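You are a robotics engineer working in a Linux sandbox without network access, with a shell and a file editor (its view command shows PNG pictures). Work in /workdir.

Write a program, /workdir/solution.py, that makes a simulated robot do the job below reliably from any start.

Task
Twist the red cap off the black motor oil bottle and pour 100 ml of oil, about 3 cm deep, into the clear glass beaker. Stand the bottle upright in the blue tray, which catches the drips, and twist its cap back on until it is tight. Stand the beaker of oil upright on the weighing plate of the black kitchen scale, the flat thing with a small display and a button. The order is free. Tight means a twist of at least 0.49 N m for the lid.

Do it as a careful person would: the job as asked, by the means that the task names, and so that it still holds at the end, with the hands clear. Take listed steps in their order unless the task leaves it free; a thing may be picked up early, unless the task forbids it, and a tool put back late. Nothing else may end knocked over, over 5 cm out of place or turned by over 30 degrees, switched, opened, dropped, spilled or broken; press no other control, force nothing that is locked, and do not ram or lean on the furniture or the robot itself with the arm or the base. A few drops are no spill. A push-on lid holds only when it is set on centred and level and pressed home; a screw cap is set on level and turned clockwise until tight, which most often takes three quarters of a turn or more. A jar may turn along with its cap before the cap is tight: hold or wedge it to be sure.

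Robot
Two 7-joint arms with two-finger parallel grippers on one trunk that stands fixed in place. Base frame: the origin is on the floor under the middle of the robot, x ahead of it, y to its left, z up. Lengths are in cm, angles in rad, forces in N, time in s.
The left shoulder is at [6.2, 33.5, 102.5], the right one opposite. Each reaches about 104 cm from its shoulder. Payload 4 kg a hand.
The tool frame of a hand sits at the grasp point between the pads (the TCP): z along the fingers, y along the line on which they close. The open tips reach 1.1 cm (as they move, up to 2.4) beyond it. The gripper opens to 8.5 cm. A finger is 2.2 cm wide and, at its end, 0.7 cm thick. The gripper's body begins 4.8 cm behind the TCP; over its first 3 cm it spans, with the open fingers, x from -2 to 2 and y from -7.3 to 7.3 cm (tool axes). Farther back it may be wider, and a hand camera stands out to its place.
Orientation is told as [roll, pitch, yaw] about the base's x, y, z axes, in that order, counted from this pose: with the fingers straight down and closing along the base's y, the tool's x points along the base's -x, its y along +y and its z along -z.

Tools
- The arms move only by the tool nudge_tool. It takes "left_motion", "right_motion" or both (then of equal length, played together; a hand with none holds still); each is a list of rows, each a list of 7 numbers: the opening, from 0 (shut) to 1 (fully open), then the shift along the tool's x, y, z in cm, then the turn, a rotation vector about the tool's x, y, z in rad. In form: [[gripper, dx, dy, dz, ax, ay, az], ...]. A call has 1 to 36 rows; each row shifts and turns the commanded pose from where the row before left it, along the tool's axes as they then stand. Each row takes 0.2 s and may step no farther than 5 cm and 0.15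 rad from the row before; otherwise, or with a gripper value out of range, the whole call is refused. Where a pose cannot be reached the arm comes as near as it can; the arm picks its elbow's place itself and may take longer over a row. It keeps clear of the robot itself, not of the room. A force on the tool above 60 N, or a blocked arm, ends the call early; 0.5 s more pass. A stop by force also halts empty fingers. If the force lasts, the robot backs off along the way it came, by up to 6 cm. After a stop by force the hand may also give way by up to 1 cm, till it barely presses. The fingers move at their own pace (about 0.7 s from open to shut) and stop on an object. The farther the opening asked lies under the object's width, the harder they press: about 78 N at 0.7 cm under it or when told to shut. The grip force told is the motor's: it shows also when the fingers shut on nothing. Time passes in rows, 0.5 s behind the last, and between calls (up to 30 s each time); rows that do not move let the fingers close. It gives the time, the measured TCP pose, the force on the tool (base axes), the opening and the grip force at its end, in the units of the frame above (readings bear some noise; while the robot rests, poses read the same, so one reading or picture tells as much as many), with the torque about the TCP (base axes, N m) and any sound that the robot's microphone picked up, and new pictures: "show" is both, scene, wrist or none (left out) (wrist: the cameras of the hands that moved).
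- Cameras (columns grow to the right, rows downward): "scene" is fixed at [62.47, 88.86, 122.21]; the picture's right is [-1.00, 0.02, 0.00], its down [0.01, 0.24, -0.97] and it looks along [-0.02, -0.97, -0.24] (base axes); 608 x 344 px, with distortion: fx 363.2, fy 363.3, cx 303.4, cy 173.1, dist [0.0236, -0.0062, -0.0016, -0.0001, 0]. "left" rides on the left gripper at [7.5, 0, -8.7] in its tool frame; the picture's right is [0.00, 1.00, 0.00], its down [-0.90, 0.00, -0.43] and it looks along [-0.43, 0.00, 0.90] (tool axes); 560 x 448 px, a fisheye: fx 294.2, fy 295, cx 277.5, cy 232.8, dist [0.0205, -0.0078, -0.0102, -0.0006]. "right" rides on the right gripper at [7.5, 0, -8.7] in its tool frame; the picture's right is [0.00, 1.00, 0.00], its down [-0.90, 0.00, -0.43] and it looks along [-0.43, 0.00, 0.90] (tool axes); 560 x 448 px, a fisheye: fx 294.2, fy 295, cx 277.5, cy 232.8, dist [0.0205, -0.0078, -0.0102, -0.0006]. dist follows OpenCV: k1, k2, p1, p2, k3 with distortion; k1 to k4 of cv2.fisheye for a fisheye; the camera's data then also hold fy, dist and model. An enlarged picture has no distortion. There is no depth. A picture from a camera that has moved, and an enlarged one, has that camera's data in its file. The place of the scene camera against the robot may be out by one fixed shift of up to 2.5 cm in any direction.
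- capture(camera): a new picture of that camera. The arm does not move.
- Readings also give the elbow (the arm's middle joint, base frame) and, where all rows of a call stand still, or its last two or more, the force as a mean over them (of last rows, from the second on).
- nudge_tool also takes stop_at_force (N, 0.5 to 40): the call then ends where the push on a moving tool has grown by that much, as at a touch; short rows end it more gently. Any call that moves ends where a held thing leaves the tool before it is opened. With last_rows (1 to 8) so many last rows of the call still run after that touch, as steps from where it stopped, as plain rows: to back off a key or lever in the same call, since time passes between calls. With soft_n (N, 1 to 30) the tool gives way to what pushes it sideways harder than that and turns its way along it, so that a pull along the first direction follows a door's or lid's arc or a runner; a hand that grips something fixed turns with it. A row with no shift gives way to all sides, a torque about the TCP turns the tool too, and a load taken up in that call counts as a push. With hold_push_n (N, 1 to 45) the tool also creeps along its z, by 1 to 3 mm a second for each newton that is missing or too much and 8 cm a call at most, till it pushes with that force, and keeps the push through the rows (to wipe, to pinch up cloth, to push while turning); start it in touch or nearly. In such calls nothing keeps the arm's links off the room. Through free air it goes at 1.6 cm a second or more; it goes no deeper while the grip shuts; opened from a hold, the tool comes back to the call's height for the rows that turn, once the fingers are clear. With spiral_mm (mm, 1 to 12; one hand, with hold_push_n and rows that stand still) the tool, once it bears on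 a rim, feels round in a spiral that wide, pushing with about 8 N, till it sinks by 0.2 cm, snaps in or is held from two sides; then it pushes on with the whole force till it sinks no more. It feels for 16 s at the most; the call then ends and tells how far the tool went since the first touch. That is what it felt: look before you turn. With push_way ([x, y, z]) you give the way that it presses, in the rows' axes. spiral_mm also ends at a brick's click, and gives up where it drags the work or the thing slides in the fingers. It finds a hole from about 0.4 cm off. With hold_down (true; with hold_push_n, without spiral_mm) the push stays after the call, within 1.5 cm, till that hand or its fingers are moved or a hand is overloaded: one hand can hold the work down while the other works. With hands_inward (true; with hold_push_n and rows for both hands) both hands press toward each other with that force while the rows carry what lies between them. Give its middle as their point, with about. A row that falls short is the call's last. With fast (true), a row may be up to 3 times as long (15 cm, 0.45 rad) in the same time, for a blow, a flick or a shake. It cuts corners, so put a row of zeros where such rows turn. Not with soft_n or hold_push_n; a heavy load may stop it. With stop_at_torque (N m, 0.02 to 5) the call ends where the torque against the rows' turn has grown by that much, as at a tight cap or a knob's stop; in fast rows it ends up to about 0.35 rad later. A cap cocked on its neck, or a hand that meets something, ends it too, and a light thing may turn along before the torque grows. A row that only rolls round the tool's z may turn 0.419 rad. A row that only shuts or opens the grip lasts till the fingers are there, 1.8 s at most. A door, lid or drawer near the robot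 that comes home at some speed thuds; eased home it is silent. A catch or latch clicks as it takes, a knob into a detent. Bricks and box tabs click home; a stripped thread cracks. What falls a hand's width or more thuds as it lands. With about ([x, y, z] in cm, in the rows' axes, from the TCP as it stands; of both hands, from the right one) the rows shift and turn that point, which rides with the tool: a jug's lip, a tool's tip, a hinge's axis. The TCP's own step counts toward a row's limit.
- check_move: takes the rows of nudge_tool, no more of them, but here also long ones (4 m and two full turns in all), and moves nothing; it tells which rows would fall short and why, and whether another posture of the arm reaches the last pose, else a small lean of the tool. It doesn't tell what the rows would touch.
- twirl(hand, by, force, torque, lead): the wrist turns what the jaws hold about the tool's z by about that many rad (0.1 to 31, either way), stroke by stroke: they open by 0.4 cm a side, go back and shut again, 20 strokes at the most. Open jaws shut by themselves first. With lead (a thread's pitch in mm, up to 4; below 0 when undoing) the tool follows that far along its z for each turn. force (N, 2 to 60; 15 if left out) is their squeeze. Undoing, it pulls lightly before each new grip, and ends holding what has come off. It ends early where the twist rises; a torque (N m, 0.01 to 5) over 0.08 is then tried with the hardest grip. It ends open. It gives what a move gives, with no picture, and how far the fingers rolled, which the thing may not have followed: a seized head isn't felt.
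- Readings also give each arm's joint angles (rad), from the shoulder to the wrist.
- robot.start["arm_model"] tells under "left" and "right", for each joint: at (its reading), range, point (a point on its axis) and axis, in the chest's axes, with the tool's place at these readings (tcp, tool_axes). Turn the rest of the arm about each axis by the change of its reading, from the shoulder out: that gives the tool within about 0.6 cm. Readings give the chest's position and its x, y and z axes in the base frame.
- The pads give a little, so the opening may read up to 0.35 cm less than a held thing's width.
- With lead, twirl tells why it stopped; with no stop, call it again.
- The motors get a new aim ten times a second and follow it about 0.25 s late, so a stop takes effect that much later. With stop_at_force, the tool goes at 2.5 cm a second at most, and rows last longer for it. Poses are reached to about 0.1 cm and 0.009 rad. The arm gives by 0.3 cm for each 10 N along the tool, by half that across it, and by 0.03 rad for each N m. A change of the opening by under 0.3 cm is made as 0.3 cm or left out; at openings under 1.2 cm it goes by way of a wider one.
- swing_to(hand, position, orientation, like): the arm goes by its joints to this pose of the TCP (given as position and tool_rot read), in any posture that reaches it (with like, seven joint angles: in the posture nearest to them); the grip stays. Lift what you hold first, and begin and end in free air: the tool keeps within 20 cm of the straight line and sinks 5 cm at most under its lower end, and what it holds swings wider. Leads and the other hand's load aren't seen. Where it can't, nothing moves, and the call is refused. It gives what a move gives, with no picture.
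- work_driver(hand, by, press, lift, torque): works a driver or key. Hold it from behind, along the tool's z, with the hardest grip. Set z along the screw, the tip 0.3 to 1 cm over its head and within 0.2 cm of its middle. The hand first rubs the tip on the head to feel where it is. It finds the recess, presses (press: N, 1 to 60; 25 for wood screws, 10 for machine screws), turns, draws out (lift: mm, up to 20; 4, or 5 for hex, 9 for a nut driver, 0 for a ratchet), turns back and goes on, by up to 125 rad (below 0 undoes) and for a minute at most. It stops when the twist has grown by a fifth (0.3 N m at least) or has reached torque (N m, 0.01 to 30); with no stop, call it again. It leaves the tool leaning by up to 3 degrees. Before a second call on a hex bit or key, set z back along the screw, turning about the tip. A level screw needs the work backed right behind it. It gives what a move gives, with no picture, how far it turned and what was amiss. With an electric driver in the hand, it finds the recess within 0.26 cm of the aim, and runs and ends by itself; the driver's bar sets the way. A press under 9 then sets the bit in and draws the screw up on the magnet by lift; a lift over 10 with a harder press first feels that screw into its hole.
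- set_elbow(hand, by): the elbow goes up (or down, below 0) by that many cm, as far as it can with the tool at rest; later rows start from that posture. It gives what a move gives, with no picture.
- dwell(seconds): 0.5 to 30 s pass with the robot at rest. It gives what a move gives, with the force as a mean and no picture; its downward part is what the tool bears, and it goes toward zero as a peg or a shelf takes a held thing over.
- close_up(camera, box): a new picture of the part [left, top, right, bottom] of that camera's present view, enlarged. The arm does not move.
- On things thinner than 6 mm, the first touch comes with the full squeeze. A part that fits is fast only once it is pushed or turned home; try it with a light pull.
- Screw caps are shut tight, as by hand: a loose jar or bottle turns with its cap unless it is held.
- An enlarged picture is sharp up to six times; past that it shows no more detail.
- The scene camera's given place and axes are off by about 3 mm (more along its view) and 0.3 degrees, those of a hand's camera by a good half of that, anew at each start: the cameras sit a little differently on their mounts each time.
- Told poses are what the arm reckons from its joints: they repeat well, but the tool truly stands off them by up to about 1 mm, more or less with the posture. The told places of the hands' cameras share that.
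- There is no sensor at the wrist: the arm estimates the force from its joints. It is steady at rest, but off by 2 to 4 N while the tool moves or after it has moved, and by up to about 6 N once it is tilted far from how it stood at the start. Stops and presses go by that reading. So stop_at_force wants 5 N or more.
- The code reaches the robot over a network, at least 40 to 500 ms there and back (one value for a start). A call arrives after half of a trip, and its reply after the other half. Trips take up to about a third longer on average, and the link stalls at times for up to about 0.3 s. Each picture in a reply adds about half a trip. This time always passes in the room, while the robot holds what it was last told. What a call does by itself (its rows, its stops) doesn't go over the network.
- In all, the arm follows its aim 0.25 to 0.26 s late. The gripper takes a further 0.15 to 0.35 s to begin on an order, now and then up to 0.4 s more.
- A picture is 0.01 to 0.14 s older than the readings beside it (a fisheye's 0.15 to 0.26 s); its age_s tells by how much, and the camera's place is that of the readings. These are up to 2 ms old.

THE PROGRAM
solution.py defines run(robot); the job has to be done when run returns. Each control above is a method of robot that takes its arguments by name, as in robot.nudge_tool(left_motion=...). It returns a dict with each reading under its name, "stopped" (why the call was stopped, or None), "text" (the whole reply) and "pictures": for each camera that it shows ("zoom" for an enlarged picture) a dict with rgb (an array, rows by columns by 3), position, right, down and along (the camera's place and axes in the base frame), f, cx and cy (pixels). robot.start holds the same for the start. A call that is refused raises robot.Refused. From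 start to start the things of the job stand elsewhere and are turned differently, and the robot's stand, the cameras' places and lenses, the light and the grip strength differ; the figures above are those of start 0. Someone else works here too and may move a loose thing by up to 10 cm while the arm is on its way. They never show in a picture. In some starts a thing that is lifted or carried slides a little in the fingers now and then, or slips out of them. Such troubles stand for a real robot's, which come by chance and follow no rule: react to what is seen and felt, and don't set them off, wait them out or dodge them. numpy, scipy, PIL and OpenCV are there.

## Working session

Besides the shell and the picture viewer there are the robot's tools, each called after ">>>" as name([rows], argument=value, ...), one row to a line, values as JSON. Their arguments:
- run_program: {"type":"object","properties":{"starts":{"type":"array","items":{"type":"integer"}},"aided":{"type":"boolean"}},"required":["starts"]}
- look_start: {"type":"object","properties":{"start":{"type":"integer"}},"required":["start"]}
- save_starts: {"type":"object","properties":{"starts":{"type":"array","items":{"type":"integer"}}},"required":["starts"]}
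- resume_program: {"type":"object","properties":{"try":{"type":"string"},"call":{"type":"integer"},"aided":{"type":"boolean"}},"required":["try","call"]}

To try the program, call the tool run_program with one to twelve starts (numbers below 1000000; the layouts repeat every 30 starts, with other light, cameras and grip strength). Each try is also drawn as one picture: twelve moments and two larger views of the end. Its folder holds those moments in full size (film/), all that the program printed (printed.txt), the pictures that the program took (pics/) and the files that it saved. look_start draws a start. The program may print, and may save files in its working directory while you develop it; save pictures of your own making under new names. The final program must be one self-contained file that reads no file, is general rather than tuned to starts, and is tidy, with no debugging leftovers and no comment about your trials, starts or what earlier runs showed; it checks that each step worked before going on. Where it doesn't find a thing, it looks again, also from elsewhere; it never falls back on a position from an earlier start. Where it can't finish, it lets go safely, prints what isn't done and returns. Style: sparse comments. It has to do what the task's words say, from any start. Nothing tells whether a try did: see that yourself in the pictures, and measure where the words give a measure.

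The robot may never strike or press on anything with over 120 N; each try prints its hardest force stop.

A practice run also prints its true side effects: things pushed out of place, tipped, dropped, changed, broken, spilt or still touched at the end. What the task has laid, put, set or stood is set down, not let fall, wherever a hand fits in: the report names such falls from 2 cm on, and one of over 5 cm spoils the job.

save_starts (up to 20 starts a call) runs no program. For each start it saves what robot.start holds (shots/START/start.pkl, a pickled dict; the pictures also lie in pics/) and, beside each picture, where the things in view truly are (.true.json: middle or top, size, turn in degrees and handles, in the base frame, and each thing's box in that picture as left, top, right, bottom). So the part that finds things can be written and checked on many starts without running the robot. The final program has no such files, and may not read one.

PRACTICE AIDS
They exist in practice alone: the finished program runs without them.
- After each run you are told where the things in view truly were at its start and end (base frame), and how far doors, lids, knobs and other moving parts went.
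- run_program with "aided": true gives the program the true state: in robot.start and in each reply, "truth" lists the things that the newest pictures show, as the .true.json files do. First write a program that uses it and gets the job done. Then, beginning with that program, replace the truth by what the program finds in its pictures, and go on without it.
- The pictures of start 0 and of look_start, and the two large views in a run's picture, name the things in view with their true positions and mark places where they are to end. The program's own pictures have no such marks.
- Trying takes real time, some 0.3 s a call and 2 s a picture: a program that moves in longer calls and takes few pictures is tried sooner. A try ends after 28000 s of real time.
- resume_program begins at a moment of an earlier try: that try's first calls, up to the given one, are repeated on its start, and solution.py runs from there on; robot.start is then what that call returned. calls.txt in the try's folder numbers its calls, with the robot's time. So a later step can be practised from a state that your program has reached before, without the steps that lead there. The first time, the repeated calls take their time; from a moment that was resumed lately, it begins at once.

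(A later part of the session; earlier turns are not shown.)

```bash
cd /workdir && cat src/a_geo.py src/b_see.py
```

```text
"""Pours 100 ml of motor oil into the beaker, recaps the bottle, and stands both in their places.

The right hand carries and pours the bottle; the left works the cap, watches the oil and carries
the beaker. Lengths are in cm; headings, pitches, yaws and tilts are in degrees.
"""
import itertools
from contextlib import suppress
from dataclasses import dataclass, replace

import cv2
import numpy as np
from scipy.ndimage import map_coordinates
from scipy.optimize import minimize
from scipy.spatial.transform import Rotation

BENCH = 85.0
BARE_DEPTH = 30.0
WORK_ZONE = (36.0, 96.0, -62.0, 46.0)
MAP_ZONE = (25.0, 105.0, -70.0, 70.0)
UP = np.array([0.0, 0.0, 1.0])

# the neck's outline as the hand that holds the bottle sees it: depth, half width, height
NECK_OUTLINE = np.array([
    (-0.3, 1.57, 20.8), (-0.3, 1.58, 20.4), (-0.3, 1.59, 20.0), (-0.3, 1.68, 19.6), (-0.4, 1.81, 19.2),
    (-0.53, 2.01, 18.8), (-0.67, 2.15, 18.4), (-0.8, 2.19, 18.0), (-1.03, 2.21, 17.6), (-1.27, 2.18, 17.2)])
LIP_HEIGHT, NECK_RADIUS = 22.3, 1.7
CAP_RADIUS, CAP_HEIGHT, CAP_MIDDLE = 1.92, 2.2, 21.55
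BEAKER_RADIUS, BEAKER_BORE, BEAKER_FLOOR, BEAKER_HEIGHT = 3.55, 3.33, 0.2, 9.5
OIL_SHOWN = 3.15  # the radius within the meniscus
PLATE, BUTTON = np.array([1.8, 0.0, 0.0]), np.array([-8.6, -5.5, 0.0])  # in the scale's axes

# half length, half width, corner radius, height
SIZES = {
    "bottle": (5.85, 2.85, 1.8, 22.6),
    "beaker": (3.8, 3.8, 3.8, BEAKER_HEIGHT),
    "cap": (CAP_RADIUS, CAP_RADIUS, CAP_RADIUS, CAP_HEIGHT),
    "tray": (10.0, 6.5, 1.0, 4.0),
    "scale": (11.0, 8.5, 1.5, 1.8),
}


class Failed(Exception):
    """A step went wrong and may be tried again."""


class Hopeless(Exception):
    """A step went wrong for good."""


def turn(vector):
    return Rotation.from_rotvec(vector).as_matrix()


def turn_of(matrix):
    return Rotation.from_matrix(matrix).as_rotvec()


def spin(degrees):
    return turn(UP * np.radians(degrees))


def way(heading):
    heading = np.radians(heading)
    return np.stack([np.cos(heading), np.sin(heading), 0 * heading], -1)


def aim(heading, pitch):
    """Tool axes, as columns, for fingers that point along `heading`, dipped by `pitch`, the camera on top."""
    z = way(heading) * np.cos(np.radians(pitch)) - UP * np.sin(np.radians(pitch))
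    y = way(heading - 90.0)
    return np.stack([np.cross(y, z), y, z], -1)


def bearing(vector):
    return np.degrees(np.arctan2(vector[..., 1], vector[..., 0]))


def angles(axes):
    """The heading and pitch of tool axes."""
    return wrap(bearing(axes[:, 1]) + 90), np.degrees(np.arctan2(-axes[2, 2], axes[2, 0]))


def wrap(degrees, period=360.0):
    return (degrees + period / 2) % period - period / 2


def length(vector):
    return np.linalg.norm(vector, axis=-1)


def smooth(share):
    return share * share * (3 - 2 * share)


def at(xy, height=0.0):
    return np.array([xy[0], xy[1], BENCH + height])


def ring(half_x, half_y, corner, height, count=40):
    """Points round a level rectangle with rounded corners."""
    angle = (np.arange(count) + 0.5) * 2 * np.pi / count
    cos, sin = np.cos(angle), np.sin(angle)
    return np.column_stack([np.sign(cos) * (half_x - corner) + corner * cos,
                            np.sign(sin) * (half_y - corner) + corner * sin, np.full(count, height)])


def cylinder(radius, low, high):
    return np.vstack([ring(radius, radius, radius, height) for height in (low, high)])


def bottle_halves(height):
    """Half the bottle's width and half its thickness at a height."""
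    narrowed = smooth(np.clip((height - 14.7) / 5.7, 0, 1))
    return 5.85 - 4.2 * narrowed, 2.85 - 1.2 * narrowed


def bottle_body():
    angle = np.linspace(0, 2 * np.pi, 40, endpoint=False)
    section = np.column_stack([np.cos(angle), np.sin(angle)])
    section = np.sign(section) * np.sqrt(np.abs(section))
    return np.vstack([np.column_stack([section * bottle_halves(height), np.full(len(angle), height)])
                      for height in (0.4, 14.7, 15.5, 16.3, 18.0)])


@dataclass
class Thing:
    """Something that stands on the bench; `place` is the middle of its foot."""
    kind: str
    place: np.ndarray
    yaw: float = 0.0

    def part(self, offset):
        return self.place + spin(self.yaw) @ offset

    def distance(self, points):
        half_x, half_y, corner, height = SIZES[self.kind]
        local = (points - self.place) @ spin(self.yaw)
        beyond = np.abs(local[..., :2]) - (half_x - corner, half_y - corner)
        side = length(np.maximum(beyond, 0)) + np.minimum(beyond.max(-1), 0) - corner
        above = local[..., 2] - height
        return np.hypot(np.maximum(side, 0), np.maximum(above, 0)) + np.minimum(np.maximum(side, above), 0)


class View:
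    """A hand camera's picture, white-balanced, with the colour measures that the finders use."""

    def __init__(self, picture):
        self.picture = picture
        self.eye = np.array(picture["position"], float)
        self.axes = np.array([picture["right"], picture["down"], picture["along"]], float)
        rgb = cv2.GaussianBlur(np.asarray(picture["rgb"], np.float32), (0, 0), 0.7)
        pixels = rgb[::3, ::3].reshape(-1, 3)
        low, high = np.percentile(pixels.min(1), (84, 96))
        white = np.median(pixels[(pixels.min(1) >= low) & (pixels.min(1) <= high)], axis=0)
        red, green, blue = cv2.split(rgb / np.maximum(white, 1).astype(np.float32))
        value = np.maximum(red, np.maximum(green, blue))
        self.shade = -np.log(value + 0.06)
        self.dark = np.clip((0.62 - value) / 0.3, 0, 1)
        self.red = np.clip(((red - np.maximum(green, blue)) / (red + 0.3) - 0.1) / 0.28, 0, 1)
        self.blue = np.clip(np.minimum(blue - red, 2 * (blue - green)) / (blue + 0.1) / 0.35, 0, 1)
        self.yellow = np.clip(np.minimum(red - blue, 2 * (green - blue)) / (red + 0.1) / 0.4, 0, 1)
        self.colour = (value - np.minimum(red, np.minimum(green, blue))) / (value + 0.1)
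        self.black = self.dark * np.clip(2 - self.colour / 0.15, 0, 1)

    def project(self, points):
        x, y, z = np.moveaxis((points - self.eye) @ self.axes.T, -1, 0)
        radius = np.hypot(x, y) + 1e-9
        angle = np.arctan2(radius, z)
        gain = angle * np.polyval([*self.picture["dist"][3::-1], 1.0], np.minimum(angle, 1.25) ** 2) / radius
        return (self.picture["cx"] + self.picture["f"] * x * gain,
                self.picture["cy"] + self.picture["fy"] * y * gain)

    def sample(self, image, points, past_fingers=False):
        """The image at these points; NaN outside the picture and where the hand may be in the way."""
        u, v = self.project(points)
        maps = [c.reshape(-1, c.shape[-1]).astype(np.float32) for c in (u, v)]
        values = cv2.remap(image, *maps, cv2.INTER_LINEAR, borderValue=np.nan).reshape(u.shape)
        u, v = u - self.picture["cx"], v - self.picture["cy"]
        seen = np.hypot(u, v) < 1.04 * self.picture["f"]
        if not past_fingers:
            seen &= (v < 34) | ((np.abs(u) < 85) & (v < 130))
        return np.where(seen, values, np.nan)

    def edge(self, image, points, outward, gaps, past_fingers=False, limit=1.0):
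        """By how much the image is higher just inside these outline points than just outside."""
        steps = [self.sample(image, points - gap * outward, past_fingers)
                 - self.sample(image, points + gap * outward, past_fingers) for gap in gaps]
        return np.nan_to_num(np.clip(steps, -0.2 * limit, limit)).mean((0, -1))

    def outline(self, image, solid, gaps, past_fingers=False):
        """How well the image shows the silhouette of a convex solid, from 0 to 1."""
        sight = solid.mean(0) - self.eye
        across = np.cross(self.axes[1], sight)
        plane = np.array([across, np.cross(sight, across)])
        plane /= length(plane)[:, None]
        rays = solid - self.eye
        flat = rays @ plane.T * (sight @ sight / (rays @ sight))[:, None]
        hull = flat[cv2.convexHull(flat.astype(np.float32), returnPoints=False)[:, 0]]
        sides = np.roll(hull, -1, axis=0) - hull
        ends = np.cumsum(length(sides))
        marks = (np.arange(120) + 0.5) * ends[-1] / 120
        side = np.searchsorted(ends, marks)
        along = sides[side] / length(sides[side])[:, None]
        points = hull[side] + sides[side] - along * (ends[side] - marks)[:, None]
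        outward = along[:, ::-1] * (1, -1)
        return self.edge(image, self.eye + sight + points @ plane, outward @ plane, gaps, past_fingers)


def climb(score, start, steps):
    """The parameters near `start` with the best score, and that score."""
    start, steps = np.array(start, float), np.array(steps, float)
    simplex = np.vstack([np.zeros(len(start)), np.eye(len(start))])
    result = minimize(lambda x: -score(start + x * steps), simplex[0], method="Nelder-Mead",
                      options={"initial_simplex": simplex, "xatol": 0.02, "fatol": 1e-3, "maxfev": 220})
    return start + result.x * steps, -result.fun


def level_grid(zone, height, cell):
    xs, ys = np.arange(zone[0], zone[1], cell), np.arange(zone[2], zone[3], cell)
    return np.stack(np.meshgrid(xs, ys, [BENCH + height], indexing="ij"), -1)[:, :, 0]


def zone_round(place, radius):
    return place[0] - radius, place[0] + radius, place[1] - radius, place[1] + radius


def best_patch(image, grid, kind, yaws, border):
    """The place and yaw at which a thing's footprint covers high values and its border low ones."""
    cell = grid[1, 0, 0] - grid[0, 0, 0]
    reach = int((np.hypot(*SIZES[kind][:2]) + border) / cell) * cell
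    patch = level_grid((-reach, reach + cell / 2) * 2, -30.0, cell)
    best = (-np.inf, None, None)
    for yaw in yaws:
        distance = Thing(kind, at((0, 0)), yaw).distance(patch)
        inside, around = distance < 0, (distance > border / 3) & (distance < border)
        kernel = (inside / inside.sum() - around / around.sum()).astype(np.float32)
        match = cv2.filter2D(np.nan_to_num(image), -1, kernel, borderType=cv2.BORDER_CONSTANT)
        if match.max() > best[0]:
            best = (match.max(), grid.reshape(-1, 3)[match.argmax()], yaw)
    return best[1][0], best[1][1], best[2]


def fit_thing(kind, score, start, least, known=None):
    """The pose near `start` that scores best; a known pose is kept unless that one is clearly better."""
    coarse, fine = (0.4, 0.9), (0.12, 0.3)
    start, quality = climb(lambda x: score(at(x), spin(x[2]).T, coarse), start, (0.7, 0.7, 6.0))
    if known and score(known.place, spin(known.yaw).T, coarse) > max(0.55 * quality, least / 2):
        return known
    start, quality = climb(lambda x: score(at(x), spin(x[2]).T, fine), start, (0.2, 0.2, 2.0))
    return Thing(kind, at(start), start[2]) if quality >= least else None


def find_edge(views):
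    """The x of the bench's near edge."""
    grid = level_grid((25.0, 60.0, -30.0, 30.0), 0.0, 0.25)
    dark = np.fmin.reduce([view.sample(view.dark, grid) for view in views])
    profile = np.median(np.nan_to_num(dark, nan=1.0), axis=1)
    return grid[np.argmax(np.cumsum(profile - 0.2)), 0, 0]


def find_clutter(views, things, edge):
    """A map of the distance to whatever else lies on the bench, in cells of 1 cm."""
    grid = level_grid(MAP_ZONE, 1.0, 1.0)
    cover = np.fmin.reduce([view.sample(np.maximum(view.dark, view.colour / 0.4), grid) for view in views])
    taken = (np.nan_to_num(cover) > 0.8) & (grid[..., 0] > edge + 1.5)
    for thing in things:
        taken &= thing.distance(grid) > (7.0 if thing.kind == "bottle" else 2.5)
    taken = cv2.morphologyEx(taken.astype(np.uint8), cv2.MORPH_OPEN, np.ones((2, 2), np.uint8))
    return cv2.distanceTransform(1 - taken, cv2.DIST_L2, 5)


def fit_cap(views, middle, rise=False):
    """The middle of the cap near `middle` and the fit's quality; with `rise` its height is fitted too."""
    solid = cylinder(CAP_RADIUS - 0.05, -CAP_HEIGHT / 2, CAP_HEIGHT / 2)
    free = np.eye(3)[:3 if rise else 2]
    for gaps, step in (((0.3, 0.7), 0.5), ((0.06, 0.15), 0.1)):
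        shift, quality = climb(
            lambda x: np.mean([view.outline(view.red, middle + x @ free + solid, gaps, True) for view in views]),
            np.zeros(len(free)), np.full(len(free), step))
        middle = middle + shift @ free
    return middle, quality


def find_cap(views, zone, height=CAP_HEIGHT / 2):
    """The red cap, given the height of its middle over the bench."""
    grid = level_grid(zone, height + 0.5, 0.4)
    reds = [np.nan_to_num(view.sample(view.red, grid)) for view in views]
    fits = [fit_cap(views, at(best_patch(red, grid, "cap", [0.0], 2.0), height))
            for red in [np.min(reds, axis=0), *reds][:2 * len(views) - 1]]
    middle, quality = max(fits, key=lambda fit: fit[1])
    return Thing("cap", at(middle)) if quality >= 0.35 / len(views) else None


def body_score(views):
    body = bottle_body()
    return lambda place, axes, gaps: np.mean([view.outline(view.dark, place + body @ axes, gaps) for view in views])


def find_bottle(views, zone):
    """The bottle with its cap on."""
    cap = find_cap(views, zone, CAP_MIDDLE)
    if cap is None:
        return None
    score = body_score(views)
    yaw = max(range(0, 180, 5), key=lambda yaw: score(cap.place, spin(yaw).T, (0.3, 0.7)))
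    body = fit_thing("bottle", score, (*cap.place[:2], yaw), 0.2 / len(views))
    return body and replace(body, place=cap.place)


def find_open_bottle(views, zone):
    """The bottle without its cap, as an upright black column."""
    grid = level_grid(zone, 0.0, 0.5)
    columns = [view.sample(view.black, grid + height * UP) for view in views for height in (15.0, 17.5, 20.0)]
    place = at(best_patch(np.min(columns, axis=0), grid, "cap", [0.0], 3.0))
    score = body_score(views)
    shifts = level_grid((-2, 2.1, -2, 2.1), -BENCH, 1.0).reshape(-1, 3)
    shift, yaw = max(itertools.product(shifts, range(0, 180, 15)),
                     key=lambda pose: score(place + pose[0], spin(pose[1]).T, (0.9,)))
    return fit_thing("bottle", score, (*(place + shift)[:2], yaw), 0.3)


def find_tray(views, zone, known=None):
    grid = level_grid(zone, 2.5, 0.5)
    blue = np.fmax.reduce([view.sample(view.blue, grid, True) for view in views])
    solid = np.vstack([ring(*SIZES["tray"]), ring(9.4, 5.9, 1.0, 0.0)])
    return fit_thing("tray", lambda place, axes, gaps: np.mean(
        [view.outline(view.blue, place + solid @ axes, gaps, True) for view in views]),
        best_patch(blue, grid, "tray", range(0, 180, 6), 3.0), 0.35 / len(views), known)


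def find_scale(views, zone, known=None):
    """The scale, its yaw pointing from the display to the plate."""
    grid = level_grid(zone, 1.5, 0.5)
    black = np.fmin.reduce([view.sample(view.black, grid) for view in views])
    solid = np.vstack([ring(*SIZES["scale"]), ring(*SIZES["scale"][:3], 0.3)])
    scale = fit_thing("scale", lambda place, axes, gaps: np.mean(
        [view.outline(view.black, place + solid @ axes, gaps) for view in views]),
        best_patch(black, grid, "scale", range(0, 180, 6), 2.0), 0.3 / len(views), known)
    if scale is None or scale is known:
        return scale
    display = level_grid((-9.6, -7.6, -2.0, 2.0), 1.8, 0.5) - at((0, 0))

    def darkness(yaw):
        points = scale.place + display @ spin(yaw).T
        return np.nan_to_num(np.fmin.reduce([view.sample(view.dark, points) for view in views]), nan=0.6).mean()

    return replace(scale, yaw=wrap(min((scale.yaw, scale.yaw + 180), key=darkness)))


def rim_match(view, grid):
    """How plainly the beaker's rim, a thin dark line all round, shows about each point of the grid."""
    cell = grid[1, 0, 0] - grid[0, 0, 0]
    pad = int(5 / cell)
    shade = np.pad(view.sample(view.shade, grid), pad, constant_values=np.nan)
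    sight = grid.mean((0, 1)) - view.eye

    def shifted(offset):
        row, column = pad + np.round(offset[:2] / cell).astype(int)
        return shade[row:row + grid.shape[0], column:column + grid.shape[1]]

    lines = []
    for heading in np.arange(0.0, 360, 7.5):
        across = np.cross(sight, way(heading + 90))
        apart = min(0.42 * length(across) / abs(across @ way(heading)), 1.3)
        inner, middle, outer = (shifted(way(heading) * (BEAKER_RADIUS - 0.1 + step)) for step in (-apart, 0, apart))
        line, behind = middle - np.maximum(inner, outer), np.minimum(inner, outer)
        if length(sight) < 38:
            # from near by the rim also shows, as a light line, before something black
            line = np.where(behind > 0.8, np.maximum(line, behind - middle - 0.03), line)
        lines.append(np.nan_to_num(np.clip(line / 0.1, -0.2, 1)))
    return cv2.GaussianBlur(np.mean(lines, axis=0), (0, 0), 0.1 / cell)


def find_beaker(views, zone, known=None):
    """The beaker, standing as high as it is known to; a faint rim counts only at its known place."""
    foot = known.place[2] - BENCH if known else 0.0
    for cell in (0.2, 0.05):
        grid = level_grid(zone, foot + BEAKER_HEIGHT, cell)
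        slack = cv2.getStructuringElement(cv2.MORPH_ELLIPSE, (round(0.8 / cell) + 1,) * 2)
        match = sum(0.8 * cv2.dilate(rim, slack) + 0.2 * rim for rim in (rim_match(view, grid) for view in views))
        if known:
            match += 0.16 / len(views) * (length((grid - known.place)[..., :2]) < 1)
        spot = grid.reshape(-1, 3)[match.argmax()]
        zone = zone_round(spot, 5.5)
    return Thing("beaker", at(spot, foot)) if match.max() >= 0.37 * np.sqrt(len(views)) else None


def find_neck(view, foot, axes):
    """The foot of the bottle in the hand whose camera this is; the bottle's x points away from the hand."""
    heights = np.linspace(NECK_OUTLINE[-1, 2], NECK_OUTLINE[0, 2], 25)
    side = np.column_stack([np.interp(-heights, -NECK_OUTLINE[:, 2], column) for column in NECK_OUTLINE.T])
    top = ring(1.57, 1.57, 1.57, 20.88, 72)
    top = top[top[:, 0] > 0.6]
    points = np.vstack([side, side * (1, -1, 1), top]) @ axes.T
    outward = np.repeat([axes[:, 1], -axes[:, 1], axes[:, 2]], [len(side), len(side), len(top)], axis=0)
    image = view.shade - view.colour

    def score(shifts, gaps, contrast):
        return view.edge(image, (foot + shifts @ axes.T)[..., None, :] + points, outward, gaps, limit=contrast) / contrast

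    for reach, least in (((0.5, 0.1, 0.3), 0.75), ((1.5, 0.7, 1.5), 0.7), ((3.0, 0.7, 5.1), 0.55)):
        ranges = [np.arange(-far, far + 0.01, step) for far, step in zip(reach, (0.25, 0.1, 0.15))]
        shifts = np.stack(np.meshgrid(*ranges), -1).reshape(-1, 3)
        scores = score(shifts, (0.08,), 0.4)
        if scores.max() >= least:
            return foot + axes @ climb(lambda x: score(x, (0.02, 0.04), 1.0), shifts[scores.argmax()], (0.15, 0.04, 0.06))[0]
    return None


def find_oil(view, foot, depth):
    """The foot of the beaker near `foot`, by the oil in it as seen from above."""
    body = cylinder(OIL_SHOWN, BEAKER_FLOOR, BEAKER_FLOOR + depth)
    for gaps, step in (((0.5, 1.2), 0.8), ((0.1, 0.25), 0.2)):
        foot, quality = climb(lambda x: view.outline(view.yellow, x + body, gaps, True), foot, np.full(3, step))
    return foot if quality >= 0.25 else None


def oil_volume(view, beaker):
    """The oil in the beaker, in ml, by the height of its surface's far edge."""
    outward = way(bearing(beaker.place - view.eye) + np.linspace(-65, 65, 27))
    wall = beaker.place + OIL_SHOWN * outward + BEAKER_FLOOR * UP
    depths = np.arange(0, 7.5, 0.02)
    scores = [view.edge(view.yellow, wall + depth * UP, outward, (0.1, 0.2, 0.3)) for depth in depths]
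    return np.pi * BEAKER_BORE ** 2 * depths[np.argmax(scores)] if max(scores) >= 0.12 else 0.0
```

```bash
cd /workdir && cat src/c_arm.py && sed -n 1,330p src/d_job.py
```

```text
FULL_OPENING = 8.5
TRAVEL_HEIGHT = 29.0
STAND_OFF = 8.0
SHOULDERS = {"left": np.array([6.2, 33.5, 102.5]), "right": np.array([6.2, -33.5, 102.5])}
UPPER_ARM, FOREARM, WRIST_TO_TCP = 42.1, 31.4, 31.0
WRIST_BENT_DOWN = [0.3, 0.0, -0.2, 1.4, 0.0, 1.3, -0.3]
WRIST_BENT_UP = [0.0, 0.7, 0.0, 2.0, 0.0, -1.0, 0.0]
TOOL_AT_ZERO = np.diag([-1.0, 1.0, -1.0])

# the width of each hold, and the opening that is asked for it; "bottle" is held by its cap
HOLDS = {"cap": (2 * CAP_RADIUS, 0.0), "bottle": (2 * CAP_RADIUS, 0.0), "body": (5.7, 0.0), "beaker": (7.05, 6.6)}

# balls that enclose the open hand: x, y, z in the tool frame, and radius
HAND = np.array([
    (0, 4.9, 0.5, 1.4), (0, -4.9, 0.5, 1.4), (0, 5.7, -2.8, 1.6), (0, -5.7, -2.8, 1.6), (0, 5.2, -6.3, 2.2),
    (0, -5.2, -6.3, 2.2), (0, 0, -8, 3.2), (0, 0, -12, 4.2), (0, 0, -18, 4.7), (0, 0, -25, 4.7),
    (0, 0, -31, 6.0), (7.5, 0, -9.8, 2.6), (-5.5, 0, -12, 3.2), (6, 0, -17, 3.2)])


def place_balls(balls, origin, axes):
    return origin[..., None, :] + np.einsum("...ij,kj->...ki", axes, balls[:, :3])


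def backed_off(pose):
    return pose[0] - STAND_OFF * pose[1][..., 2], pose[1]


def overhead(pose):
    return np.maximum(pose[0], (-np.inf, -np.inf, BENCH + TRAVEL_HEIGHT)), pose[1]


class Arm:
    def __init__(self, robot, readings, side):
        self.robot, self.readings, self.side = robot, readings, side
        self.opening = FULL_OPENING
        self.load = None
        self.sight_error = np.zeros(3)

    @property
    def position(self):
        return np.array(self.readings[self.side + "_position"], float)

    @property
    def axes(self):
        return Rotation.from_euler("xyz", self.readings[self.side + "_tool_rot"]).as_matrix() @ TOOL_AT_ZERO

    @property
    def heading(self):
        return angles(self.axes)[0]

    @property
    def pitch(self):
        return angles(self.axes)[1]

    @property
    def width(self):
        return self.readings[self.side + "_width"]

    @property
    def downward(self):
        return (-self.axes[2]).tolist()

    def radial(self, place):
        return bearing(place - SHOULDERS[self.side])

    def ease(self, tcp, axes):
        """How far, in about cm, these poses lie within the arm's reach and its wrist's range."""
        wrist = tcp - WRIST_TO_TCP * axes[..., 2]
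        span = wrist - SHOULDERS[self.side]
        distance = length(span)[..., None]
        along = span / distance
        upward = UP - along * along[..., 2:]
        upward /= length(upward)[..., None]
        to_elbow = (UPPER_ARM ** 2 - FOREARM ** 2 + distance ** 2) / (2 * distance)
        forearm = span - to_elbow * along - np.sqrt(np.maximum(UPPER_ARM ** 2 - to_elbow ** 2, 0)) * upward
        bend = np.arccos(np.clip((forearm * axes[..., 2]).sum(-1) / FOREARM, -1, 1))
        return np.minimum.reduce([distance[..., 0] - 29.5, 71 - distance[..., 0], 20 * (2 - bend), wrist[..., 0] - 18])

    def balls(self):
        """Balls that enclose the arm and its hand as they stand: middles and radii."""
        elbow = np.array(self.readings[self.side + "_elbow"], float)
        ends = SHOULDERS[self.side], self.position - WRIST_TO_TCP * self.axes[:, 2]
        links = np.vstack([np.linspace(elbow, end, 7) for end in ends])
        return zip([*links, *place_balls(HAND, self.position, self.axes)], [7.0] * len(links) + list(HAND[:, 3]))

    def reaches(self, *poses):
        """Whether the robot could take this hand through the poses from where it is."""
        poses = [(self.position, self.axes), *poses]
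        rows = [[float(x) for x in (self.opening / FULL_OPENING, *axes.T @ (end[0] - position), *turn_of(axes.T @ end[1]))]
                for (position, axes), end in zip(poses, poses[1:])]
        return "would fall short" not in self.robot.check_move(**{self.side + "_motion": rows})["text"]

    def gets_to(self, pose):
        """Whether the hand could travel to this pose by its stand-off."""
        return self.reaches(overhead((self.position, self.axes)), overhead(backed_off(pose)), backed_off(pose), pose)

    def look(self):
        return View(self.robot.capture(camera=self.side)["pictures"][self.side])

    def follow(self, poses, start=None, **options):
        """Goes through the (position, axes) poses; returns why the arm was stopped, or None."""
        position, axes = start or (self.position, self.axes)
        rows = []
        for next_position, next_axes in poses:
            shift, rotation = axes.T @ (next_position - position), turn_of(axes.T @ next_axes)
            parts = int(max(length(shift) / 4.8, length(rotation) / 0.145)) + 1
            for part in range(parts):
                step = turn(-rotation * part / parts) @ shift / parts
                rows.append([float(x) for x in (self.opening / FULL_OPENING, *step, *rotation / parts)])
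            position, axes = next_position, next_axes
        for first in range(0, len(rows), 36):
            reply = self.robot.nudge_tool(**{self.side + "_motion": rows[first:first + 36]}, **options)
            self.readings.update(reply)
            if self.load and self.width < HOLDS[self.load][0] - 0.45:
                self.load = None
                raise Failed(f"something slipped out of the {self.side} hand")
            if reply["stopped"]:
                return reply["stopped"]
        return None

    def line(self, position, heading=None, pitch=None, step=3.5):
        here = np.array([*self.position, self.heading, self.pitch])
        there = np.array([*position, here[3] if heading is None else heading, here[4] if pitch is None else pitch])
        change = there - here
        count = int(max(length(change[:3]) / step, length(change[3:]) / 6)) + 1
        return [(x[:3], aim(x[3], x[4])) for x in np.linspace(here, there, count + 1)[1:]]

    def drive(self, poses, **options):
        """Follows poses that have to be reached."""
        stopped = self.follow(poses, **options)
        position, axes = poses[-1]
        if stopped or length(self.position - position) > 1.2 or length(turn_of(self.axes.T @ axes)) > 0.08:
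            raise Failed(f"the {self.side} arm did not get through: {stopped or 'out of reach'}")

    def move(self, position, heading=None, pitch=None, step=3.5):
        self.drive(self.line(position, heading, pitch, step))

    def rise(self, height=TRAVEL_HEIGHT):
        if self.position[2] < BENCH + height - 1:
            self.move(at(self.position, height))

    def travel(self, position, heading, pitch, step=3.5):
        """Moves up, across over all that stands on the bench, and down."""
        if length(self.position - position) > 3 or abs(self.heading - heading) > 15:
            self.rise()
            self.move(at(position, max(TRAVEL_HEIGHT, position[2] - BENCH)), heading, pitch, step)
        self.move(position, heading, pitch, step)

    def swing(self, position, heading, pitch, like):
        """Changes the arm's posture on the way to a pose in free air."""
        orientation = Rotation.from_matrix(aim(heading, pitch) @ TOOL_AT_ZERO).as_euler("xyz").tolist()
        for detour in ((0, 0, 0), (0, 0, 3), (-4, 0, 0), (4, 0, 2), (0, -5, 0), (0, 5, 2)):
            with suppress(self.robot.Refused):
                self.readings.update(self.robot.swing_to(
                    hand=self.side, position=(position + detour).tolist(), orientation=orientation, like=like))
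                if length(self.position - position) > 1:
                    self.move(position, heading, pitch)
                return
        raise Failed(f"the {self.side} arm could not change its posture")

    def touch(self, shift, force):
        """Feels its way along `shift`; tells whether it met something."""
        return self.follow(self.line(self.position + shift, step=0.3), stop_at_force=force) is not None

    def open(self, width=FULL_OPENING):
        self.opening, self.load = width, None
        self.follow([(self.position, self.axes)])

    def grip(self, load):
        expected, squeezed = HOLDS[load]
        self.open(squeezed)
        if abs(self.width - expected) > 0.4:
            raise Failed(f"the {self.side} hand shut on {self.width:.1f} cm instead of {expected:.1f} cm")
        self.load = load

    def withdraw(self):
        """Opens the hand and backs it off."""
        self.open(min(self.width + 2.7, FULL_OPENING) if self.load else FULL_OPENING)
        if self.position[2] < BENCH + TRAVEL_HEIGHT - 1:
            self.follow(self.line(self.position - STAND_OFF * self.axes[:, 2], step=1.5))


WANTED_ML = 100.0
RIPPLE_ML = 4.0  # by this much the level reads high while oil runs in
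TIGHT_NM = 0.85
CAP_PITCH, BODY_PITCH, BEAKER_PITCH, WATCH_PITCH = 55.0, 15.0, 55.0, 38.0
STROKE = 105.0
THREAD_PITCH, THREAD_TURN = 0.4, 280.0
BODY_HOLD = np.array([-2.3, 0.0, 12.0])
BEAKER_HOLD = 7.3
SWERVES = np.arange(-80.0, 81, 5)
ATTEMPTS = 8
LOOKOUTS = [((36.0, 26.0, 130.0), 0.0, 54.0), ((50.0, 16.0, 130.0), 0.0, 60.0), ((40.0, 36.0, 124.0), -25.0, 45.0)]
SWING_POSE = np.array([54.0, -14.0, 121.0]), 45.0, BODY_PITCH
SLIDES = {"bottle": 0.75, "beaker": 1.1}  # beyond these a load is gripped afresh
FOOTINGS = {"scale": SIZES["scale"][3], "tray": 0.3}

# balls that enclose what is carried: x, y, z from its foot, and radius
LOADS = {
    "bottle": np.array([(x, 0, z, 3.0) for x in (-3, 3) for z in (3.0, 8.0, 13.0)]),
    "beaker": np.array([(0, 0, 3.8, 3.8)]),
}


def grip_pose(place, heading, pitch, height, behind=0.0):
    return place + height * UP - behind * way(heading), aim(heading, pitch)


def body_pose(place, heading):
    return grip_pose(place, heading, BODY_PITCH, BODY_HOLD[2], -BODY_HOLD[0])


def cap_pose(place, heading, middle, depth=0.0):
    return grip_pose(place, heading, CAP_PITCH, middle + 1.45 - depth, 0.65 - 0.4 * depth)


def watch_pose(place, heading):
    return grip_pose(place, heading, WATCH_PITCH, 10.5, 17.0)


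def tilted_bottle(beaker, heading, tilt):
    """The bottle's foot and axes when tilted to its left, as low over the beaker as is safe."""
    heights = np.arange(0, LIP_HEIGHT, 0.3)
    underside = bottle_halves(heights)[1] + np.where(np.abs(heights - BODY_HOLD[2]) < 2.5, 1.4, 0) - NECK_RADIUS
    cos, sin = np.cos(np.radians(tilt)), np.sin(np.radians(tilt))
    lead = np.interp(tilt, (0, 25), (-8.5, -1.0))
    ahead = lead + underside * cos + (heights - LIP_HEIGHT) * sin
    above = (heights - LIP_HEIGHT) * cos - underside * sin
    floor = np.clip(BEAKER_HEIGHT + 1.3 + 6 * (ahead + BEAKER_RADIUS + 0.8), min(1 + tilt / 4, 3.0), BEAKER_HEIGHT + 1.3)
    lip = beaker + lead * way(heading + 90.0) + (floor - above).max() * UP
    axes = spin(heading) @ turn([-np.radians(tilt), 0, 0])
    return lip - axes @ (0, NECK_RADIUS, LIP_HEIGHT), axes


def best(options, margin, cost=0.0, possible=None):
    """The possible option with the least cost among those with a good margin, else with the best margin."""
    order = np.argsort(cost - np.minimum(margin, 3.5) - 0.05 * np.minimum(margin, 8))
    for rank in range(int(len(order) ** 0.5)):
        if possible is None or possible(options[order[rank ** 2]]):
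            return options[order[rank ** 2]]
    raise Failed("no way was found for the arm")


class Job:
    def __init__(self, robot):
        self.robot, self.readings = robot, dict(robot.start)
        self.left, self.right = Arm(robot, self.readings, "left"), Arm(robot, self.readings, "right")
        self.things = {}
        self.edge = self.clutter = None
        self.cap_state, self.screwed = "tight", THREAD_TURN
        self.hold, self.neck_error = BODY_HOLD, np.zeros(3)
        self.tilt, self.pouring_at, self.aimed = 0.0, None, None
        self.oil = 0.0

    # Looking

    def park(self, arm, lookout=LOOKOUTS[0]):
        (x, y, z), heading, pitch = lookout
        sign = 1 if arm is self.left else -1
        pose = np.array([x, sign * y, z]), sign * heading, pitch
        if abs(arm.pitch - pitch) > 25:
            if arm.pitch < pitch:
                arm.rise(30)
                arm.move(*SWING_POSE)
            arm.swing(*pose, WRIST_BENT_DOWN)
        elif length(arm.position - pose[0]) > 0.5:
            arm.travel(*pose)

    def find(self, kind, views, zone, known=None):
        if kind == "bottle":
            return find_open_bottle(views, zone) if self.cap_state == "off" else find_bottle(views, zone)
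        if kind == "cap":
            return find_cap(views, zone)
        if kind == "beaker":
            return find_beaker(views, zone, self.things.get(kind))
        return (find_tray if kind == "tray" else find_scale)(views, zone, known)

    def survey(self, *kinds):
        """Finds these things from above with the free hands, from further places if need be."""
        arms = [arm for arm in (self.left, self.right) if not arm.load]
        missing = list(kinds)
        for lookout in LOOKOUTS:
            for arm in arms:
                self.park(arm, lookout)
            views = [arm.look() for arm in arms]
            self.edge = self.edge or find_edge(views)
            for kind in list(missing):
                thing = self.find(kind, views, (self.edge, *WORK_ZONE[1:]) if kind == "scale" else WORK_ZONE)
                if thing:
                    self.things[kind] = thing
                    missing.remove(kind)
            if not missing:
                break
        for arm in arms:
            self.park(arm)
        if missing:
            raise Failed(f"the {missing[0]} was not found")
        if self.clutter is None:
            self.clutter = find_clutter(views, self.things.values(), self.edge)

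    def shift_of(self, kind, view):
        """Looks for a thing near its known place; how far it has moved, or None if it is not seen."""
        known = self.things[kind]
        seen = self.find(kind, [view], zone_round(known.place, 13 + SIZES[kind][0]), known)
        if seen is None:
            return None
        self.things[kind] = seen
        return length((seen.place - known.place)[:2])

    # Planning

    def clearance(self, points, ignore=()):
        cells = points[..., :2] - (MAP_ZONE[0], MAP_ZONE[2])
        beside = map_coordinates(self.clutter, cells.reshape(-1, 2).T, order=1, mode="nearest").reshape(cells.shape[:-1])
        gaps = [1.5 + np.hypot(beside, np.maximum(points[..., 2] - BENCH - 17, 0))]
        gaps += [thing.distance(points) for kind, thing in self.things.items() if kind not in ignore]
        return np.minimum.reduce(gaps)

    def room(self, arm, pose, ignore=()):
        """The least margin of these hand poses to the things, the other hand and the arm's limits."""
        other = self.right if arm is self.left else self.left
        points = place_balls(HAND, *pose)
        gaps = self.clearance(points, ignore)
        if other.load:
            for ball, radius in other.balls():
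                gaps = np.minimum(gaps, length(points - ball) - radius - 1)
        return np.minimum((gaps - HAND[:, 3]).min(-1), arm.ease(*pose) + 1)

    def room_to_grip(self, arm, pose, ignore):
        poses = pose, backed_off(pose), overhead(backed_off(pose))
        return np.minimum.reduce([self.room(arm, pose, ignore) for pose in poses])

    def grip_heading(self, arm, kind, pose_at, margin=np.inf, cost=0.0):
        """The heading from which the hand best grips a thing; `pose_at` gives the pose for a place and heading."""
        place = self.things[kind].place
        headings = arm.radial(place) + SWERVES
        margin = np.minimum(margin, self.room_to_grip(arm, pose_at(place, headings), (kind,)))
        return best(headings, margin, cost + 0.01 * np.abs(SWERVES), lambda heading: arm.gets_to(pose_at(place, heading)))

    def footing(self, place):
        """The point of the scale, the tray's floor or the bench that lies under a place."""
        under = [height for kind, height in FOOTINGS.items() if self.things[kind].distance(at(place, 0.5)) < 0]
        return at(place, max(under, default=0.0))

    def free_spots(self, margin):
        grid = level_grid((self.edge + margin, self.edge + BARE_DEPTH - margin, -30, 30), 0.0, 2.0)
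        return grid.reshape(-1, 3)

    def pour_heading(self):
        beaker = self.things["beaker"].place
        headings, margins = np.arange(-10.0, 91, 5), []
        for heading in headings:
            feet, axes = map(np.array, zip(*(tilted_bottle(beaker, heading, tilt) for tilt in (0, 25, 50, 70, 95))))
            pose = feet + axes @ BODY_HOLD, axes @ aim(0.0, BODY_PITCH)
            load = self.clearance(place_balls(LOADS["bottle"], feet, axes), ("bottle", "beaker", "cap")) - 2
            strain = 88 - length(pose[0] - SHOULDERS["right"])
            margins.append(min(self.room(self.right, pose, ("bottle", "beaker")).min(), load.min(), strain.min(),
                               feet[0, 0] - self.edge - 1))
        return best(headings, np.array(margins), 0.01 * np.abs(headings - 25))

    def stroke_room(self, places):
        """The left hand's margin for a whole stroke on a cap at each of these places."""
        starts = np.arange(-130.0, -95, 10)
        return np.minimum.reduce([self.left.ease(*cap_pose(places[:, None], starts + share * STROKE, CAP_MIDDLE + 3))
                                  for share in (0, 0.5, 1)]).max(axis=1)

    def station(self):
        """Where and how the bottle is to stand while its cap is worked."""
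        pour_heading = self.pour_heading()
        pour_start = tilted_bottle(self.things["beaker"].place, pour_heading, 0)[0]
        places, headings = self.free_spots(7.0), np.arange(0.0, 91, 10)
        standing = self.clearance(places + UP, ("bottle",)) - 5.5
        margin = np.minimum(standing, self.stroke_room(places) + 1)[:, None]
        pose = body_pose(places[:, None], headings)
        margin = np.minimum.reduce(np.broadcast_arrays(
            margin, self.room(self.right, pose, ("bottle",)), self.room(self.right, backed_off(pose), ("bottle",))))
        cost = (0.03 * length(places - pour_start) + 0.01 * length(places - self.things["bottle"].place))[:, None]
        cost = cost + 0.005 * np.abs(headings - pour_heading)
        return best(list(itertools.product(places, headings)), margin.ravel(), cost.ravel())

    def hover(self, points, radius):
        """The height at which a load steps over the low things near these points."""
        height = np.full(points.shape[:-1], 1.0)
        for thing in self.things.values():
            top = SIZES[thing.kind][3]
            if top < 5:
                beside = thing.distance(points * (1, 1, 0) + thing.place * UP) - radius
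                height = np.maximum(height, top + 1.1 - 1.2 * np.maximum(beside - 1.5, 0))
        return height.max(-1)

    def route(self, arm, load, goal, goal_yaw):
        """Hand poses for the next leg of a load's way, low over the bench and by the best point on it."""
        kind, foot, yaw = load.kind, load.place, load.yaw
        share = np.linspace(0, 1, 16)[:, None]
        start, goal = at(foot), at(goal)
        vias = np.vstack([(start + goal) / 2, self.free_spots(4.0)[::2]])[:, None]
        feet = np.concatenate([start + (vias - start) * share, vias + (goal - vias) * share[1:]], axis=1)
        covered = np.cumsum(length(np.diff(feet, axis=1, prepend=feet[:, :1])), axis=1) + 1e-6
        turned = (goal_yaw - yaw) * covered / covered[:, -1:]
        load_axes = np.stack([way(yaw + turned), way(yaw + turned + 90), np.broadcast_to(UP, feet.shape)], -1)
        balls = place_balls(LOADS[kind], feet, load_axes)
        feet = feet + self.hover(balls, LOADS[kind][:, 3])[..., None] * UP
        grip = spin(yaw).T
        pose = feet + load_axes @ (grip @ (arm.position - foot)), load_axes @ (grip @ aim(arm.heading, arm.pitch))
        scale = self.things["scale"]
        gaps = np.minimum(self.clearance(balls, (kind, "tray", "scale", "cap")),
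                          length((balls - scale.part(BUTTON))[..., :2]) + 1) - LOADS[kind][:, 3]
        margin = np.minimum.reduce([gaps.min(-1), self.room(arm, pose, (kind,)), feet[..., 0] - self.edge - 2])
        chosen = np.argmin(covered[:, -1] + 4 * (np.maximum(3 - margin, 0) ** 2).sum(-1))
        effort = covered[chosen] + np.abs(turned[chosen]) / 4
        marks = np.linspace(0, effort[-1], int(effort[-1] / 1.2) + 2)
        brink = np.abs(scale.distance(feet[chosen] * (1, 1, 0) + scale.place * UP) - 2) < 3
        path = np.column_stack([np.interp(marks, effort, x) for x in (*pose[0][chosen].T, turned[chosen], brink)])
        # legs are short over the scale's edge, where a load that has sunk would push it
        spent = np.cumsum(1 + 2.5 * path[:, 4])
        count = len(path) if spent[-1] - spent[0] < 13 else np.searchsorted(spent - spent[0], 10.6)
        return [(x[:3], aim(arm.heading + x[3], arm.pitch)) for x in path[:count]]

    # Handling

    def approach(self, arm, kind, plan, opening=FULL_OPENING):
        """Brings the open hand round a thing, following it if it has been moved; `plan` gives the pose."""
        arm.opening = opening
        for _ in range(5):
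            tcp, axes = plan()
            arm.travel(backed_off((tcp, axes))[0], *angles(axes))
            before = self.things[kind].place
            shift = self.shift_of(kind, arm.look())
            if shift is None:
                self.survey(kind)
            elif shift < 1.5:
                tcp = tcp + (self.things[kind].place - before) * (1, 1, 0)
                arm.move(tcp - (STAND_OFF - 1) * axes[:, 2])
                if not arm.touch(tcp - arm.position, 9):
                    return
                arm.withdraw()
        raise Failed(f"the {kind} could not be reached")

    def set_down(self, arm, gap, force=8):
        """Lowers what the hand holds till it bears, about `gap` lower."""
        floor = arm.position[2] - gap
        if gap > 2:
            arm.move(arm.position - (gap - 1.8) * UP, step=1.0)
        for push in (force, force + 4):
            arm.touch((floor - 1.5 - arm.position[2]) * UP, push)
            if arm.position[2] < floor + 0.5:
                return

    def make_room(self, arm, kind):
        """Draws a load away from whatever it may be touching or overhanging."""
        thing = self.things[kind]
        if self.footing(thing.place)[2] > BENCH:
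            return
        shifts = level_grid((-7, 7.1, -7, 7.1), -BENCH, 1.0).reshape(-1, 3)
        balls = place_balls(LOADS[kind] * (1, 1, 0, 1), at(thing.place, 1.0) + shifts, spin(thing.yaw))
        room = (self.clearance(balls, (kind,)) - LOADS[kind][:, 3]).min(-1)
        room = np.minimum(room, thing.place[0] + shifts[:, 0] - self.edge - SIZES[kind][0])
        shift = shifts[np.argmax(np.minimum(room, 2.5) - 0.2 * length(shifts))]
        if shift.any():
            shift = shift + max(BENCH + 0.6 - thing.place[2], 0) * UP
            arm.move(arm.position + shift, step=0.8)
            thing.place = thing.place + shift

    def put_down(self, arm):
        """Stands the closed bottle or the beaker where it is and lets go of it."""
        thing = self.things[arm.load]
        footing = self.footing(thing.place)
        self.set_down(arm, thing.place[2] - footing[2], 8 if arm.load == "bottle" else 6)
        thing.place = footing
        arm.withdraw()

    def carry(self, arm, kind, locate, goal, target=None):
        """Carries a load to the place and yaw that `goal` gives, looking at it and at the `target` on the way.

        From a picture, `locate` gives the load's foot.
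        """
        load = self.things[kind]
        twist = load.yaw - arm.heading
        for leg in range(20):
            view = arm.look()
            foot = locate(view)
            grip = spin(-arm.heading) @ (foot - arm.position)
            if not leg:
                first_grip, error = grip, (foot - load.place) * UP
            load.place, load.yaw = foot - error, arm.heading + twist
            if target:
                self.shift_of(target, view)
            place, yaw = goal()
            if leg and length((foot - place)[:2]) < 0.8 and abs(yaw - load.yaw) < 4:
                return
            if length(grip - first_grip) > SLIDES[kind] and self.footing(foot)[2] == BENCH:
                raise Failed(f"the {kind} has slid in the {arm.side} hand")
            poses = self.route(arm, load, place, yaw)
            try:
                arm.drive(arm.line(poses[0][0], step=0.6) + poses[1:])
            finally:
                load.place, load.yaw = arm.position + spin(arm.heading) @ grip - error, arm.heading + twist
        raise Failed(f"the {kind} could not be brought to its place")

    def cap_in_hand(self, arm, view=None):
        guess = arm.position + 0.5 * way(arm.heading) - 1.1 * UP
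        middle, quality = fit_cap([view or arm.look()], guess, rise=True)
        if quality < 0.25 or length(middle - guess) > 3:
            raise Failed(f"the cap is not between the {arm.side} fingers")
        return middle - spin(arm.heading) @ arm.sight_error

    def bottle_in_hand(self, view=None):
        """The foot of the bottle whose body the right hand holds, and how far it has slid."""
        arm = self.right
        axes = arm.axes @ aim(0.0, BODY_PITCH).T
        foot = find_neck(view or arm.look(), arm.position - axes @ (self.hold - self.neck_error), axes)
        if foot is not None:
```

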